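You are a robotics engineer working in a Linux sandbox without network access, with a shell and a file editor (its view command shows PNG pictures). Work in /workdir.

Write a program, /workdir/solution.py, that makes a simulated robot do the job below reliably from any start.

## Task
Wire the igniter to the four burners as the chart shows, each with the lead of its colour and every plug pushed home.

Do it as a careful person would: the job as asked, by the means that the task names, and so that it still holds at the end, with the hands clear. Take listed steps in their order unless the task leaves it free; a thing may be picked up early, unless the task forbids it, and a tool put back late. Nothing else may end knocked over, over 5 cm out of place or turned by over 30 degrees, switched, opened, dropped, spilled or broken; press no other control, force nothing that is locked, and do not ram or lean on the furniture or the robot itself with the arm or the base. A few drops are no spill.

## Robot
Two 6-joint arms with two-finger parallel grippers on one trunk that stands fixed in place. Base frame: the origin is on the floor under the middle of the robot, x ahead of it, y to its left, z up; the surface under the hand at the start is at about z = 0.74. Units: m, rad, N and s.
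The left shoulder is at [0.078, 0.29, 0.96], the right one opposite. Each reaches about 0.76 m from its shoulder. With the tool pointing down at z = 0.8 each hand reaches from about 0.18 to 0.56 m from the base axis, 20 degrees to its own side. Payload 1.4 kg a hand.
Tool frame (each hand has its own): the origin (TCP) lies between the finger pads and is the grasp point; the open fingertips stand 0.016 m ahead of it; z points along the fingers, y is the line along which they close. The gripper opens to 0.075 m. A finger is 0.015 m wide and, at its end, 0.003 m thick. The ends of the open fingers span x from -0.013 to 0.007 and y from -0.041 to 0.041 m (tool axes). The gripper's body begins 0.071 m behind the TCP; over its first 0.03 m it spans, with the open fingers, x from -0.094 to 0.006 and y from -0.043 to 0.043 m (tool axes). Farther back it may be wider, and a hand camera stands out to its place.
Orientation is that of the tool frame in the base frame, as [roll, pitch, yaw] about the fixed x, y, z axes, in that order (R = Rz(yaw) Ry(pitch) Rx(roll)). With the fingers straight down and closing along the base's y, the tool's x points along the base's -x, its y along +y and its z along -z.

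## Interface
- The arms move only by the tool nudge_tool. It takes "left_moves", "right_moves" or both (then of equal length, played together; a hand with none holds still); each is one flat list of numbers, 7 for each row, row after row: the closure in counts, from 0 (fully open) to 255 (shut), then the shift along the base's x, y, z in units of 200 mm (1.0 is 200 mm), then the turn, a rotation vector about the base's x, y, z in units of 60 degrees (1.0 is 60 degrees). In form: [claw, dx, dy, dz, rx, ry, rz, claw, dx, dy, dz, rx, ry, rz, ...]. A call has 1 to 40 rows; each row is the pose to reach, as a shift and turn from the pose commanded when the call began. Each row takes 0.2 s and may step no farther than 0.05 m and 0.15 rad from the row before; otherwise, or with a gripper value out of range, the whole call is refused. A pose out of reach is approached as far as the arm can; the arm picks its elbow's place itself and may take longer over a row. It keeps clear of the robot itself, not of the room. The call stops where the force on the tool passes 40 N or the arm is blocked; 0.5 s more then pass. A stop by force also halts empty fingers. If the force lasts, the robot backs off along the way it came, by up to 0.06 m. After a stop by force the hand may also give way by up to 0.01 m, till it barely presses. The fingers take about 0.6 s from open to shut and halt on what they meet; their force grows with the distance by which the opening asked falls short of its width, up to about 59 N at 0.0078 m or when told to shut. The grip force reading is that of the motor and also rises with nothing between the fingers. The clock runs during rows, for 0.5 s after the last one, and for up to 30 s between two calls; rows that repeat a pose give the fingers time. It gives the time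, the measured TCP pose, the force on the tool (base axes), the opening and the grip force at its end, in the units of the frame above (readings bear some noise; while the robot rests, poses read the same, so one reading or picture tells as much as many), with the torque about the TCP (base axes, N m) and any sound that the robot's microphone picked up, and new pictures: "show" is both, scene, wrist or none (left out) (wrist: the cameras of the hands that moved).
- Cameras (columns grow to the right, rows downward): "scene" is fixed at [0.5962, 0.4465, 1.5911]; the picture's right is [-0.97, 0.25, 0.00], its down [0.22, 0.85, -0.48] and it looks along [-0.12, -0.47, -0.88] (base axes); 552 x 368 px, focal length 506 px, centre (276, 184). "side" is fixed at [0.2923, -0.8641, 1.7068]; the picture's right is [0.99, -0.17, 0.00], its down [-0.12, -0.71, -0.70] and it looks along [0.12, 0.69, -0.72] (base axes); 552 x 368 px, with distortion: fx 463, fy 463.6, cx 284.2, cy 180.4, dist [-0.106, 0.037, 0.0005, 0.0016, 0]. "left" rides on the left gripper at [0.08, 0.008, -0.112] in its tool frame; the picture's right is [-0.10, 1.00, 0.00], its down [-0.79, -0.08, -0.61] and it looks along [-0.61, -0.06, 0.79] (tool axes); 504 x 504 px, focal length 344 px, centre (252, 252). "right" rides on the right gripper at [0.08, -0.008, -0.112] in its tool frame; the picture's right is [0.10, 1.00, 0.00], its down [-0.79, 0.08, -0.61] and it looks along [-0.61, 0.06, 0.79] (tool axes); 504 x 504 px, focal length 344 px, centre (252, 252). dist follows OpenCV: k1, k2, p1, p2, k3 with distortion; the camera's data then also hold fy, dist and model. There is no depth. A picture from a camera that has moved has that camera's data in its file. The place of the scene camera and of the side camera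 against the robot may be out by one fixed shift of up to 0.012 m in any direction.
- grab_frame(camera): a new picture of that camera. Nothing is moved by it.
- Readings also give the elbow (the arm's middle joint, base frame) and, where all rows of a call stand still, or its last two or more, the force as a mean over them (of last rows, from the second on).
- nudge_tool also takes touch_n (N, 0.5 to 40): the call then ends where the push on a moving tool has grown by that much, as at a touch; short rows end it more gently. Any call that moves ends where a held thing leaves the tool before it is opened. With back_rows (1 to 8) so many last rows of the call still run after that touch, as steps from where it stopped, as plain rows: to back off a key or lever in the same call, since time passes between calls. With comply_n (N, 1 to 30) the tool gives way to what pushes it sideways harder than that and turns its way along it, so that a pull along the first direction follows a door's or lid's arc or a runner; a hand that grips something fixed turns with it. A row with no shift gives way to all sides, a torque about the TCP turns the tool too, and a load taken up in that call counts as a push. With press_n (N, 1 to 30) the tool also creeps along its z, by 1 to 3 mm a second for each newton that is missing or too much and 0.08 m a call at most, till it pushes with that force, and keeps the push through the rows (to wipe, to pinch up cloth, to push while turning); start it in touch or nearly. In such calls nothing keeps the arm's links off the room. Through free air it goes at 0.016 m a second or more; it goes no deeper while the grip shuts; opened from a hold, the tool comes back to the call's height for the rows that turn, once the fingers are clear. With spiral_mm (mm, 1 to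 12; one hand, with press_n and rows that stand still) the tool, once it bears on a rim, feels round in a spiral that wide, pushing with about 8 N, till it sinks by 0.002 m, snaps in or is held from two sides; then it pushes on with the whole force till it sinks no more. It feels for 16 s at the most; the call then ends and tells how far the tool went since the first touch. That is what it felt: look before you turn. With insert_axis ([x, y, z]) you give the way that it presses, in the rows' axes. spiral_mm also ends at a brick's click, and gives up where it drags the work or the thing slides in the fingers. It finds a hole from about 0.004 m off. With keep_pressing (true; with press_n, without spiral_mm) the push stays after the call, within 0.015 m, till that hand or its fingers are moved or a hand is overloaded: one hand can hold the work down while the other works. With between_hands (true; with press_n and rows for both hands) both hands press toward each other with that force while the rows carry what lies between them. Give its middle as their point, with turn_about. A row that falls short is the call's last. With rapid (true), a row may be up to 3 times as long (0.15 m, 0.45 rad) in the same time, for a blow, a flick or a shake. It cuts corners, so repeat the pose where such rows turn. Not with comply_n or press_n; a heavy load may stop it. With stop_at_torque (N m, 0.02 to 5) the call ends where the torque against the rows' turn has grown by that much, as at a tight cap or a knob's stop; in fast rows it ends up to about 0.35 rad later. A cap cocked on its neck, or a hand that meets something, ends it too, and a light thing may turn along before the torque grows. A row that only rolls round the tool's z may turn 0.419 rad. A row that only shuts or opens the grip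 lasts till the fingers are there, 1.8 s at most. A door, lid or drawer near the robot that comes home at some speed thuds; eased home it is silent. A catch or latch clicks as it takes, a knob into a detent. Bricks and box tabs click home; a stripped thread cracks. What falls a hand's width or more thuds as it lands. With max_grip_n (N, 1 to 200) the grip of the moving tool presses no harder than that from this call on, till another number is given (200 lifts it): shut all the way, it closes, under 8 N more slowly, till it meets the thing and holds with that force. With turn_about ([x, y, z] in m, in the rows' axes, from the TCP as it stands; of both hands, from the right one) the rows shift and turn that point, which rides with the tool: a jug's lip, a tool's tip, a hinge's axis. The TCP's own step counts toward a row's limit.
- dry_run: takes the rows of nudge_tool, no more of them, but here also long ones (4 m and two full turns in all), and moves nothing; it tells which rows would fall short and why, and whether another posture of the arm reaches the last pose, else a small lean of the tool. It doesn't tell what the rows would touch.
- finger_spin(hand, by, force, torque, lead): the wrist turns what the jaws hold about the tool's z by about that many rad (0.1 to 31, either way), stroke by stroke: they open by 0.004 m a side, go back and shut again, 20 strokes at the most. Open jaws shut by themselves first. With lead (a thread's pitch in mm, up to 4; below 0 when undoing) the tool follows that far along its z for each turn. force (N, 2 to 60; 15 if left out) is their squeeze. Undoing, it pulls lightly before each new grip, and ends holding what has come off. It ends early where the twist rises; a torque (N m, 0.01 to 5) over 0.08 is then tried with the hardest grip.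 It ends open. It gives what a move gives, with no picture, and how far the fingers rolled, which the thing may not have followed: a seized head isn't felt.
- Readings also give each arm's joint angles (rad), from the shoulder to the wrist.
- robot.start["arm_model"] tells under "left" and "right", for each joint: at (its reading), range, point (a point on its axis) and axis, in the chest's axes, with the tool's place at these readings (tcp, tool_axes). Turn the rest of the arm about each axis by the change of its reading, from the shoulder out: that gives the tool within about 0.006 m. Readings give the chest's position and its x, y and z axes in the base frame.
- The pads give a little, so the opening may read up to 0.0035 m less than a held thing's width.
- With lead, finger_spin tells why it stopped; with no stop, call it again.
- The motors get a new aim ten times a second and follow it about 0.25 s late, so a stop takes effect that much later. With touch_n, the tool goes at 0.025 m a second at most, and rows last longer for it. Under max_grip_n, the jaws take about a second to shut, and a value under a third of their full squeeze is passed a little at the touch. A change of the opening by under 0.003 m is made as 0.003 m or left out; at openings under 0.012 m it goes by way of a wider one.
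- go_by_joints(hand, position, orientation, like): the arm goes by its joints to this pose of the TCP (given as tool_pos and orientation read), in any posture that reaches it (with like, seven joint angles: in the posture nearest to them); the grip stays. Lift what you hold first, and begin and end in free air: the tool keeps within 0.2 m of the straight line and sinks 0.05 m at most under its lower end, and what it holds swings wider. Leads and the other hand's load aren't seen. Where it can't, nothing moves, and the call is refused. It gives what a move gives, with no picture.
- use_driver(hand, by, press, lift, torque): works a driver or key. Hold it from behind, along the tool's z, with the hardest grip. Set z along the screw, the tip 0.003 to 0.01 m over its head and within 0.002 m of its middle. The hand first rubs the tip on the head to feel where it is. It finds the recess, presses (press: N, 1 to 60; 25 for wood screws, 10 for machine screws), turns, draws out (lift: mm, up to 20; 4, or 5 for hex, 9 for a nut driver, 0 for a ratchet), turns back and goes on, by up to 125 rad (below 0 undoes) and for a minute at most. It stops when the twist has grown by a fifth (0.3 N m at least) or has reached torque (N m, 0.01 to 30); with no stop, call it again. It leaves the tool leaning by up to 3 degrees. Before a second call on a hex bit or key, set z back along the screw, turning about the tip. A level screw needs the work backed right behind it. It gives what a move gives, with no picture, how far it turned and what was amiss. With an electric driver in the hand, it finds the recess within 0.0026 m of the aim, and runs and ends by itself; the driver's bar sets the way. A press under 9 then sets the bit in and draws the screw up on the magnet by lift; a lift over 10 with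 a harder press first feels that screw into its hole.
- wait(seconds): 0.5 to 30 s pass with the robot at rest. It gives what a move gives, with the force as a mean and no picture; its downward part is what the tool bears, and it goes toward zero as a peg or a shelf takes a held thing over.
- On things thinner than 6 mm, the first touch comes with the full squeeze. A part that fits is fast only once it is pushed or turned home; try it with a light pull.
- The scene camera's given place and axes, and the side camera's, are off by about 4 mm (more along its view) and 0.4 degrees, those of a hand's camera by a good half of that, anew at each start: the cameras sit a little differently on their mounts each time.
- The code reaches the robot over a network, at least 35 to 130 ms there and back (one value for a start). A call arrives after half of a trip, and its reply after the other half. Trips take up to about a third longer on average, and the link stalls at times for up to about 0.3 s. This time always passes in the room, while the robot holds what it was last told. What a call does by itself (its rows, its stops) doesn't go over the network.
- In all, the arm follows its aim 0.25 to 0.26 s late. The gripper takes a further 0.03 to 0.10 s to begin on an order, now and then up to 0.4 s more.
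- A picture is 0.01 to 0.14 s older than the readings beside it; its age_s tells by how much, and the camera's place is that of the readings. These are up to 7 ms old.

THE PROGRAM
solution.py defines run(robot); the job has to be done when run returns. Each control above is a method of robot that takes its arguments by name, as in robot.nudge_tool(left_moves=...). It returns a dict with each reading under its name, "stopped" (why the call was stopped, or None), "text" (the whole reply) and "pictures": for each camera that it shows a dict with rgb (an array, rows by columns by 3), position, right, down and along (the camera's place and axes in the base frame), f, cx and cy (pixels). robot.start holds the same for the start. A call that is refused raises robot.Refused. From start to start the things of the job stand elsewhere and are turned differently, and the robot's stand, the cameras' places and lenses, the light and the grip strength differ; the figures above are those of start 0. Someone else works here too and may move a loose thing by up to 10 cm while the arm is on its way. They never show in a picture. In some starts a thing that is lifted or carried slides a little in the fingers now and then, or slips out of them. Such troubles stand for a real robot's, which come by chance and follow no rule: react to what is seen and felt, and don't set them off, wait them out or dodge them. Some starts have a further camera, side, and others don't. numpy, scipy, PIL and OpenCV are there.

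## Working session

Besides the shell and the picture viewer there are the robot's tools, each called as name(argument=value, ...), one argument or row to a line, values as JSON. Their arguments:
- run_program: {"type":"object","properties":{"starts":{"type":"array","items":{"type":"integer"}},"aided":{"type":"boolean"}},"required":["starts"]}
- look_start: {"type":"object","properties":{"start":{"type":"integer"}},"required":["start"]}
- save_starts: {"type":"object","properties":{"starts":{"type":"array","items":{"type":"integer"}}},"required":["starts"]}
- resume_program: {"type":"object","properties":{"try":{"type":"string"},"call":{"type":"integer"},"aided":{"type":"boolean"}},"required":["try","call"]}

Start 0 reads:
t: 0.0
left_tool_pos: [0.302, 0.1438, 0.9883]
left_orientation: [3.14, 0.002, 3.138]
left_wrist_force: [-0.8, 0.1, 0.0]
left_torque: [0.01, -0.02, 0.02]
left_gripper_width: 0.075
left_finger_force: 0.0
left_joint angles: [0.503, 0.204, 0.0, 1.566, 1.37, 1.574, 0.499]
left_elbow: [0.1249, 0.2649, 1.2179]
right_tool_pos: [0.3061, -0.1263, 0.9881]
right_orientation: [-3.136, -0.019, -3.139]
right_wrist_force: [-0.3, 0.2, -0.8]
right_torque: [0.0, 0.0, -0.01]
right_gripper_width: 0.075
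right_finger_force: 0.1
right_joint angles: [0.538, 0.271, 0.0, 1.487, 1.401, 1.566, 0.536]
right_elbow: [0.1381, -0.2539, 1.2139]
chest position: [-0.0001, 0.0, 0.9602]
chest axes: [[1.0, 0.0, 0.0], [0.0, 1.0, 0.0], [0.0, 0.0, 1.0]]
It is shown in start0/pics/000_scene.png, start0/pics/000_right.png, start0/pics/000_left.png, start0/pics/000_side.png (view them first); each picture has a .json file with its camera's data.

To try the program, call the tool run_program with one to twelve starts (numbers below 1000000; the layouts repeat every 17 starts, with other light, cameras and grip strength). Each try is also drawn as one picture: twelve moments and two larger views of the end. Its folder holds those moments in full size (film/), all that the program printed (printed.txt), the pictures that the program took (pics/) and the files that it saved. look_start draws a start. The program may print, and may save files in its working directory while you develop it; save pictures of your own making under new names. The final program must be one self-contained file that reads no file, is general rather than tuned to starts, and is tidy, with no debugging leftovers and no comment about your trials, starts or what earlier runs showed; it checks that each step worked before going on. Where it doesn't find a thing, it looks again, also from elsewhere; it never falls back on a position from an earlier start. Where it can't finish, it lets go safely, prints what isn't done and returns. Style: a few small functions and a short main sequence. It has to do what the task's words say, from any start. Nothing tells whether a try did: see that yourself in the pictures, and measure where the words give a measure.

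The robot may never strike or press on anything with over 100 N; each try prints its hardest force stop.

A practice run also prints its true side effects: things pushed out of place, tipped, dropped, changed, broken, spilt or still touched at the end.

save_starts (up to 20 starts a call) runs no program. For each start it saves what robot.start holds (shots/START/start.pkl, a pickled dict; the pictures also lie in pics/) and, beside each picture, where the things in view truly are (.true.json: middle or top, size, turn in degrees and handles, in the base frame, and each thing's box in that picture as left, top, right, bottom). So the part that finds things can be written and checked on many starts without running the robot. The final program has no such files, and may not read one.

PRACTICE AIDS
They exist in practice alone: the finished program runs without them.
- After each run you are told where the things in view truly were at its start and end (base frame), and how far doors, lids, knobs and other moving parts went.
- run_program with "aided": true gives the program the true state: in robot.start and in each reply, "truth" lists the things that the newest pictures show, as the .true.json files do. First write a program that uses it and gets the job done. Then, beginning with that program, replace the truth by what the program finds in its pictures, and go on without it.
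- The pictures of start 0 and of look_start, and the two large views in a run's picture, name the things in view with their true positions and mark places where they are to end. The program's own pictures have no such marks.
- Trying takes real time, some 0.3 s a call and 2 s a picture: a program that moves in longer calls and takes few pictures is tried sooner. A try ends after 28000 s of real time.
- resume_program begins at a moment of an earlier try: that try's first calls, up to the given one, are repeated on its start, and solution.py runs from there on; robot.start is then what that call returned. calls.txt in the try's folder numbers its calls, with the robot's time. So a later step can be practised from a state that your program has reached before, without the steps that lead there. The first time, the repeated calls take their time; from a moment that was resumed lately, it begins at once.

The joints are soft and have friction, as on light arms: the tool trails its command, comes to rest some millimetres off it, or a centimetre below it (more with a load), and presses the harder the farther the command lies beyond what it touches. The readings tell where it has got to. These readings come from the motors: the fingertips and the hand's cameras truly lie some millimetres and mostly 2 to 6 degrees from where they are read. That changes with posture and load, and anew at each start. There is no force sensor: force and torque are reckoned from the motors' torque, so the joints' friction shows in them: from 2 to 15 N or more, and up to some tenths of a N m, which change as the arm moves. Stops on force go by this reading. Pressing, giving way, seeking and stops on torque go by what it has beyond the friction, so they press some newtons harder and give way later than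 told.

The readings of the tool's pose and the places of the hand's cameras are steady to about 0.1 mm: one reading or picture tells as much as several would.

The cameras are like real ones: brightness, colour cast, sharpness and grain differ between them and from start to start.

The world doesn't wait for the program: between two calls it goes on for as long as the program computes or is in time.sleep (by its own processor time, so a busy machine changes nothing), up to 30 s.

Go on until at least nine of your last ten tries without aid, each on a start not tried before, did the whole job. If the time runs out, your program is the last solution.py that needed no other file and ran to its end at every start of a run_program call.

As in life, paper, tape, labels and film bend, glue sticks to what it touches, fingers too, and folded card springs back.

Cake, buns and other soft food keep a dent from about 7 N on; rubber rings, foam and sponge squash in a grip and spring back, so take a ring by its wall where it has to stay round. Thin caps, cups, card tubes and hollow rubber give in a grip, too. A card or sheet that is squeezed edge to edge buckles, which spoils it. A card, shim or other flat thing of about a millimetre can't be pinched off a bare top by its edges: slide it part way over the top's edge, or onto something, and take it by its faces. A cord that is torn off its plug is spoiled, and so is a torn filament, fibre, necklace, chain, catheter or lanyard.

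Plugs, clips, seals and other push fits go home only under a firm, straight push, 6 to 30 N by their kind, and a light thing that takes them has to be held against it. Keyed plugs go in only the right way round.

```bash
cd /workdir; ls -laR . | head -60; cat start0/pics/*.json; nproc; free -g; python3 -c "import sys,numpy,scipy,cv2,PIL;print(sys.version,numpy.__version__,scipy.__version__,cv2.__version__)"
```

```text
.:
total 16
drwxr-xr-x  4 agent agent 4096 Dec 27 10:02 .
drwxr-xr-x 22 root  root  4096 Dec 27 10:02 ..
drwxr-xr-x  2 agent agent 4096 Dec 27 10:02 pics
drwxr-xr-x  3 agent agent 4096 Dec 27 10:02 start0

./pics:
total 8
drwxr-xr-x 2 agent agent 4096 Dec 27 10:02 .
drwxr-xr-x 4 agent agent 4096 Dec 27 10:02 ..

./start0:
total 12
drwxr-xr-x 3 agent agent 4096 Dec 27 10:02 .
drwxr-xr-x 4 agent agent 4096 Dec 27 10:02 ..
drwxr-xr-x 2 agent agent 4096 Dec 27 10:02 pics

./start0/pics:
total 1436
drwxr-xr-x 2 agent agent   4096 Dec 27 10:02 .
drwxr-xr-x 3 agent agent   4096 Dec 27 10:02 ..
-rw-r--r-- 1 agent agent    198 Jan  1  1970 000_left.json
-rw-r--r-- 1 agent agent 400306 Jan  1  1970 000_left.png
-rw-r--r-- 1 agent agent    199 Jan  1  1970 000_right.json
-rw-r--r-- 1 agent agent 313449 Jan  1  1970 000_right.png
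-rw-r--r-- 1 agent agent    196 Jan  1  1970 000_scene.json
-rw-r--r-- 1 agent agent 366512 Jan  1  1970 000_scene.png
-rw-r--r-- 1 agent agent    275 Jan  1  1970 000_side.json
-rw-r--r-- 1 agent agent 357417 Jan  1  1970 000_side.png
{"position": [0.2221, 0.1507, 1.0995], "right": [0.1004, 0.995, 0.0023], "down": [0.7856, -0.0807, 0.6134], "along": [0.6105, -0.0597, -0.7898], "f": 344.1, "cx": 252.0, "cy": 252.0, "age_s": 0.039}{"position": [0.2279, -0.1327, 1.1014], "right": [-0.0998, 0.995, -0.0029], "down": [0.7983, 0.0818, 0.5966], "along": [0.5939, 0.0571, -0.8025], "f": 344.1, "cx": 252.0, "cy": 252.0, "age_s": 0.029}{"position": [0.5962, 0.4465, 1.5911], "right": [-0.9687, 0.2484, 0.0], "down": [0.2174, 0.8476, -0.484], "along": [-0.1202, -0.4689, -0.875], "f": 505.5, "cx": 276.0, "cy": 184.0, "age_s": 0.054}{"position": [0.2923, -0.8641, 1.7068], "right": [0.9863, -0.1652, 0.0], "down": [-0.1183, -0.7063, -0.6979], "along": [0.1153, 0.6884, -0.7161], "f": 463.0, "cx": 284.2, "cy": 180.4, "fy": 463.6, "dist": [-0.106, 0.037, 0.0005, 0.0016, 0], "model": "radial", "age_s": 0.025}2
               total        used        free      shared  buff/cache   available
Mem:               3           0           3           0           0           3
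Swap:              0           0           0
3.13.15 (main, Aug  5 2026, 12:25:43) [GCC 15.3.0] 2.3.5 1.16.1 4.12.0
```

View /workdir/start0/pics/000_scene.png

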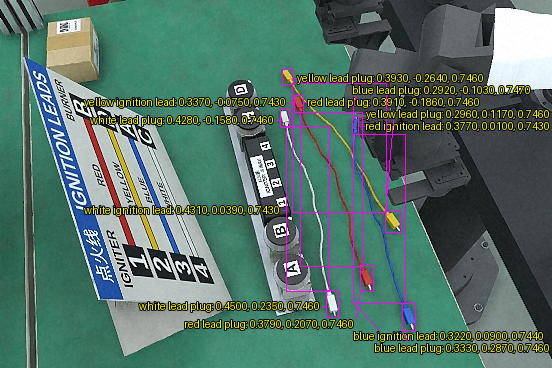

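View /workdir/start0/pics/000_right.png

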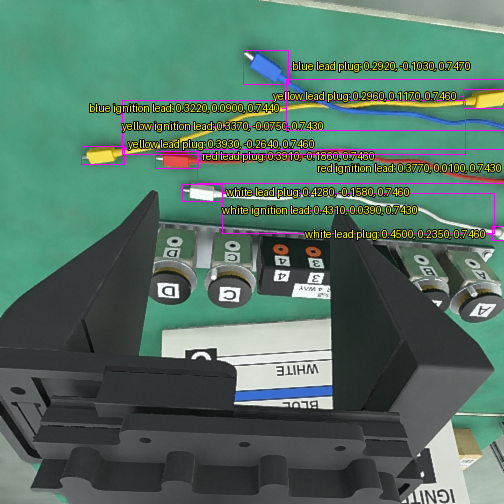

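View /workdir/start0/pics/000_left.png

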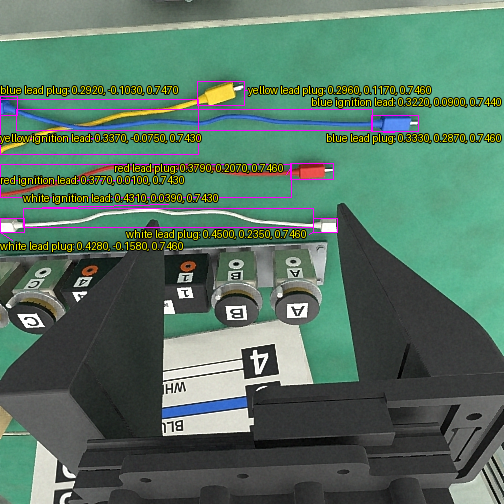

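View /workdir/start0/pics/000_side.png

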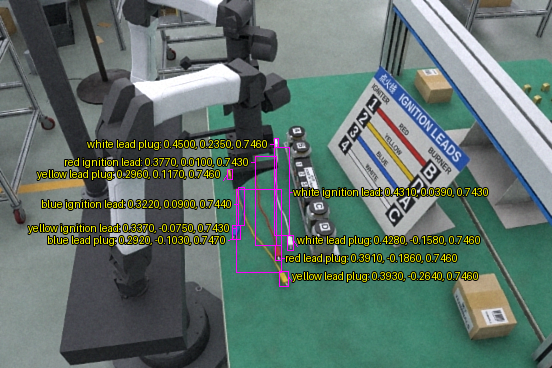

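save_starts(
  starts=[0,1,2,3,4,5,6,7,8,9,10,11,12,13,14,15,16],
)

```text
shots/0: start.pkl, pics/000_scene.true.json, pics/000_right.true.json, pics/000_left.true.json, pics/000_side.true.json
shots/1: start.pkl, pics/000_scene.true.json, pics/000_right.true.json, pics/000_left.true.json, pics/000_side.true.json
shots/2: start.pkl, pics/000_scene.true.json, pics/000_right.true.json, pics/000_left.true.json, pics/000_side.true.json
shots/3: start.pkl, pics/000_scene.true.json, pics/000_right.true.json, pics/000_left.true.json, pics/000_side.true.json
shots/4: start.pkl, pics/000_scene.true.json, pics/000_right.true.json, pics/000_left.true.json, pics/000_side.true.json
shots/5: start.pkl, pics/000_scene.true.json, pics/000_right.true.json, pics/000_left.true.json, pics/000_side.true.json
shots/6: start.pkl, pics/000_scene.true.json, pics/000_right.true.json, pics/000_left.true.json, pics/000_side.true.json
shots/7: start.pkl, pics/000_scene.true.json, pics/000_right.true.json, pics/000_left.true.json, pics/000_side.true.json
shots/8: start.pkl, pics/000_scene.true.json, pics/000_right.true.json, pics/000_left.true.json, pics/000_side.true.json
shots/9: start.pkl, pics/000_scene.true.json, pics/000_right.true.json, pics/000_left.true.json, pics/000_side.true.json
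shots/10: start.pkl, pics/000_scene.true.json, pics/000_right.true.json, pics/000_left.true.json, pics/000_side.true.json
shots/11: start.pkl, pics/000_scene.true.json, pics/000_right.true.json, pics/000_left.true.json, pics/000_side.true.json
shots/12: start.pkl, pics/000_scene.true.json, pics/000_right.true.json, pics/000_left.true.json, pics/000_side.true.json
shots/13: start.pkl, pics/000_scene.true.json, pics/000_right.true.json, pics/000_left.true.json, pics/000_side.true.json
shots/14: start.pkl, pics/000_scene.true.json, pics/000_right.true.json, pics/000_left.true.json, pics/000_side.true.json
shots/15: start.pkl, pics/000_scene.true.json, pics/000_right.true.json, pics/000_left.true.json, pics/000_side.true.json
shots/16: start.pkl, pics/000_scene.true.json, pics/000_right.true.json, pics/000_left.true.json, pics/000_side.true.json
```

```bash
cd /workdir; ls -R shots/0; cat shots/0/pics/000_scene.true.json; echo; python3 -c "
import pickle,numpy as np
s=pickle.load(open('shots/0/start.pkl','rb'))
def show(d,i=0):
    for k,v in d.items():
        if isinstance(v,dict): print(' '*i,k,':'); show(v,i+2)
        elif isinstance(v,np.ndarray) and v.size>20: print(' '*i,k,v.shape,v.dtype)
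        else: print(' '*i,k,repr(v))
show(s)
"
```

```text
shots/0:
pics
start.pkl

shots/0/pics:
000_left.json
000_left.png
000_left.true.json
000_right.json
000_right.png
000_right.true.json
000_scene.json
000_scene.png
000_scene.true.json
000_side.json
000_side.png
000_side.true.json
{"time_s": 0.0, "things": [{"name": "red ignition lead", "centre": [0.377, 0.01, 0.743], "corners": [[0.38, 0.186, 0.746], [0.39, -0.166, 0.746], [0.39, -0.166, 0.746], [0.38, 0.186, 0.746]], "top_z": 0.746, "box": [300, 112, 362, 266]}, {"name": "red lead plug", "centre": [0.379, 0.207, 0.746], "size": [0.013, 0.013, 0.046], "yaw": 2.0, "tilt": 90, "foot_top_z": [0.74, 0.753], "box": [360, 265, 373, 291]}, {"name": "red lead plug", "centre": [0.391, -0.186, 0.746], "size": [0.013, 0.013, 0.046], "yaw": -178.0, "tilt": 90, "foot_top_z": [0.74, 0.753], "box": [294, 95, 303, 112]}, {"name": "yellow ignition lead", "centre": [0.337, -0.075, 0.743], "corners": [[0.301, 0.097, 0.746], [0.389, -0.244, 0.746], [0.389, -0.244, 0.746], [0.301, 0.097, 0.746]], "top_z": 0.746, "box": [292, 83, 386, 212]}, {"name": "yellow lead plug", "centre": [0.296, 0.117, 0.746], "size": [0.013, 0.013, 0.046], "yaw": 13.0, "tilt": 90, "foot_top_z": [0.74, 0.753], "box": [385, 211, 401, 232]}, {"name": "yellow lead plug", "centre": [0.393, -0.264, 0.746], "size": [0.013, 0.013, 0.046], "yaw": -166.0, "tilt": 90, "foot_top_z": [0.74, 0.753], "box": [282, 69, 293, 84]}, {"name": "blue ignition lead", "centre": [0.322, 0.09, 0.744], "corners": [[0.3, -0.084, 0.748], [0.3, -0.084, 0.748], [0.332, 0.266, 0.746], [0.332, 0.266, 0.746]], "top_z": 0.748, "box": [353, 134, 405, 303]}, {"name": "blue lead plug", "centre": [0.333, 0.287, 0.746], "size": [0.013, 0.013, 0.046], "yaw": -2.0, "tilt": 90, "foot_top_z": [0.74, 0.753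], "box": [402, 303, 415, 330]}, {"name": "blue lead plug", "centre": [0.292, -0.103, 0.747], "size": [0.013, 0.013, 0.046], "yaw": 156.0, "tilt": 88, "foot_top_z": [0.74, 0.754], "box": [352, 116, 358, 134]}, {"name": "white ignition lead", "centre": [0.431, 0.039, 0.743], "corners": [[0.429, -0.137, 0.746], [0.429, -0.137, 0.746], [0.449, 0.214, 0.746], [0.449, 0.214, 0.746]], "top_z": 0.746, "box": [286, 126, 329, 291]}, {"name": "white lead plug", "centre": [0.45, 0.235, 0.746], "size": [0.013, 0.013, 0.046], "yaw": -3.0, "tilt": 90, "foot_top_z": [0.74, 0.753], "box": [326, 290, 338, 317]}, {"name": "white lead plug", "centre": [0.428, -0.158, 0.746], "size": [0.013, 0.013, 0.046], "yaw": 177.0, "tilt": 90, "foot_top_z": [0.74, 0.753], "box": [280, 109, 289, 127]}]}
 stopped None
 text 't: 0.0\nleft_tool_pos: [0.302, 0.1438, 0.9883]\nleft_orientation: [3.14, 0.002, 3.138]\nleft_wrist_force: [-0.8, 0.1, 0.0]\nleft_torque: [0.01, -0.02, 0.02]\nleft_gripper_width: 0.075\nleft_finger_force: 0.0\nleft_joint angles: [0.503, 0.204, 0.0, 1.566, 1.37, 1.574, 0.499]\nleft_elbow: [0.1249, 0.2649, 1.2179]\nright_tool_pos: [0.3061, -0.1263, 0.9881]\nright_orientation: [-3.136, -0.019, -3.139]\nright_wrist_force: [-0.3, 0.2, -0.8]\nright_torque: [0.0, 0.0, -0.01]\nright_gripper_width: 0.075\nright_finger_force: 0.1\nright_joint angles: [0.538, 0.271, 0.0, 1.487, 1.401, 1.566, 0.536]\nright_elbow: [0.1381, -0.2539, 1.2139]\nchest position: [-0.0001, 0.0, 0.9602]\nchest axes: [[1.0, 0.0, 0.0], [0.0, 1.0, 0.0], [0.0, 0.0, 1.0]]'
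 t 0.0
 left_tool_pos [0.302, 0.1438, 0.9883]
 left_orientation [3.14, 0.002, 3.138]
 left_wrist_force [-0.8, 0.1, 0.0]
 left_torque [0.01, -0.02, 0.02]
 left_gripper_width 0.075
 left_finger_force 0.0
 left_joint angles [0.503, 0.204, 0.0, 1.566, 1.37, 1.574, 0.499]
 left_elbow [0.1249, 0.2649, 1.2179]
 right_tool_pos [0.3061, -0.1263, 0.9881]
 right_orientation [-3.136, -0.019, -3.139]
 right_wrist_force [-0.3, 0.2, -0.8]
 right_torque [0.0, 0.0, -0.01]
 right_gripper_width 0.075
 right_finger_force 0.1
 right_joint angles [0.538, 0.271, 0.0, 1.487, 1.401, 1.566, 0.536]
 right_elbow [0.1381, -0.2539, 1.2139]
 chest position [-0.0001, 0.0, 0.9602]
 chest axes [[1.0, 0.0, 0.0], [0.0, 1.0, 0.0], [0.0, 0.0, 1.0]]
 pictures :
   scene :
     position array([0.5962, 0.4465, 1.5911])
     right array([-0.9687,  0.2484,  0.    ])
     down array([ 0.2174,  0.8476, -0.484 ])
     along array([-0.1202, -0.4689, -0.875 ])
     f 505.5
     cx 276.0
     cy 184.0
     age_s 0.054
     rgb (368, 552, 3) uint8
   right :
     position array([ 0.2279, -0.1327,  1.1014])
     right array([-0.0998,  0.995 , -0.0029])
     down array([0.7983, 0.0818, 0.5966])
     along array([ 0.5939,  0.0571, -0.8025])
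     f 344.1
     cx 252.0
     cy 252.0
     age_s 0.029
     rgb (504, 504, 3) uint8
   left :
     position array([0.2221, 0.1507, 1.0995])
     right array([0.1004, 0.995 , 0.0023])
     down array([ 0.7856, -0.0807,  0.6134])
     along array([ 0.6105, -0.0597, -0.7898])
     f 344.1
     cx 252.0
     cy 252.0
     age_s 0.039
     rgb (504, 504, 3) uint8
   side :
     position array([ 0.2923, -0.8641,  1.7068])
     right array([ 0.9863, -0.1652,  0.    ])
     down array([-0.1183, -0.7063, -0.6979])
     along array([ 0.1153,  0.6884, -0.7161])
     f 463.0
     cx 284.2
     cy 180.4
     fy 463.6
     dist array([-0.106 ,  0.037 ,  0.0005,  0.0016,  0.    ])
     model 'radial'
     age_s 0.025
     rgb (368, 552, 3) uint8
 arm_model :
   left :
     at [0.50196, 0.20473, 0.0, 1.56539, 1.37008, 1.57359, 0.49829]
     range [[-2.58309, 3.01942], [-1.53589, 2.05949], [0.0, 0.0], [0.03491, 3.05433], [-1.53589, 1.53589], [0.03491, 3.10669], [-2.05949, 2.05949]]
     point [[0.06, 0.3, -0.0409], [0.0775, 0.2904, 0.0], [0.0775, 0.2904, 0.0], [0.1246, 0.2645, 0.2585], [0.3455, 0.1433, 0.2688], [0.3802, 0.1242, 0.1948], [0.3457, 0.1433, 0.1595]]
     axis [[0.0, 0.0, -1.0], [0.4812, 0.8766, 0.0], [0.0, 0.0, 0.0], [0.4812, 0.8766, 0.0], [0.4812, 0.8766, 0.0], [0.8766, -0.4812, 0.0013], [-0.0025, -0.0018, 1.0]]
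     slides [False, False, False, False, False, False, False]
     tcp [0.302, 0.1437, 0.0284]
     tool_axes [[-1.0, 0.0036, -0.0025], [0.0036, 1.0, 0.0018], [0.0025, 0.0018, -1.0]]
   right :
     at [0.53739, 0.2714, 0.0, 1.48667, 1.40202, 1.56556, 0.53634]
     range [[-2.58309, 3.01942], [-1.53589, 2.05949], [0.0, 0.0], [0.03491, 3.05433], [-1.53589, 1.53589], [0.03491, 3.10669], [-2.05949, 2.05949]]
     point [[0.06, -0.3, -0.0409], [0.0772, -0.2897, 0.0], [0.0772, -0.2897, 0.0], [0.1379, -0.2535, 0.2543], [0.3543, -0.1246, 0.2677], [0.3871, -0.1051, 0.193], [0.3525, -0.1255, 0.1584]]
     axis [[0.0, 0.0, 1.0], [-0.512, 0.859, 0.0], [0.0, 0.0, 0.0], [-0.512, 0.859, 0.0], [-0.512, 0.859, 0.0], [-0.8589, -0.5119, 0.0186], [-0.0186, -0.005, -0.9998]]
     slides [False, False, False, False, False, False, False]
     tcp [0.3061, -0.1262, 0.0282]
     tool_axes [[-0.9998, -0.001, 0.0186], [-0.0011, 1.0, -0.005], [-0.0186, -0.005, -0.9998]]
```

```bash
cd /workdir; mkdir -p v; cat > mont.py <<'E'
import sys,cv2,numpy as np
def mont(files,out,cols=2,scale=1.0):
    ims=[cv2.imread(f) if isinstance(f,str) else f for f in files]
    ims=[cv2.resize(i,None,fx=scale,fy=scale,interpolation=cv2.INTER_CUBIC if scale>1 else cv2.INTER_AREA) for i in ims]
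    h=max(i.shape[0] for i in ims); w=max(i.shape[1] for i in ims)
    rows=(len(ims)+cols-1)//cols
    M=np.zeros((rows*h,cols*w,3),np.uint8)
    for k,i in enumerate(ims):
        M[k//cols*h:k//cols*h+i.shape[0],k%cols*w:k%cols*w+i.shape[1]]=i
    cv2.imwrite(out,M)
if __name__=='__main__':
    mont(sys.argv[4:],sys.argv[1],int(sys.argv[2]),float(sys.argv[3]))
E
python3 mont.py v/a.png 1 2.5 shots/0/pics/000_scene.png
python3 mont.py v/b.png 2 1.8 shots/0/pics/000_right.png shots/0/pics/000_left.png
python3 mont.py v/c.png 3 1 shots/{1,2,3,4,5,6,7,8,9}/pics/000_scene.png
python3 mont.py v/d.png 3 1 shots/{10,11,12,13,14,15,16}/pics/000_scene.png
```

```text
(no output)
```

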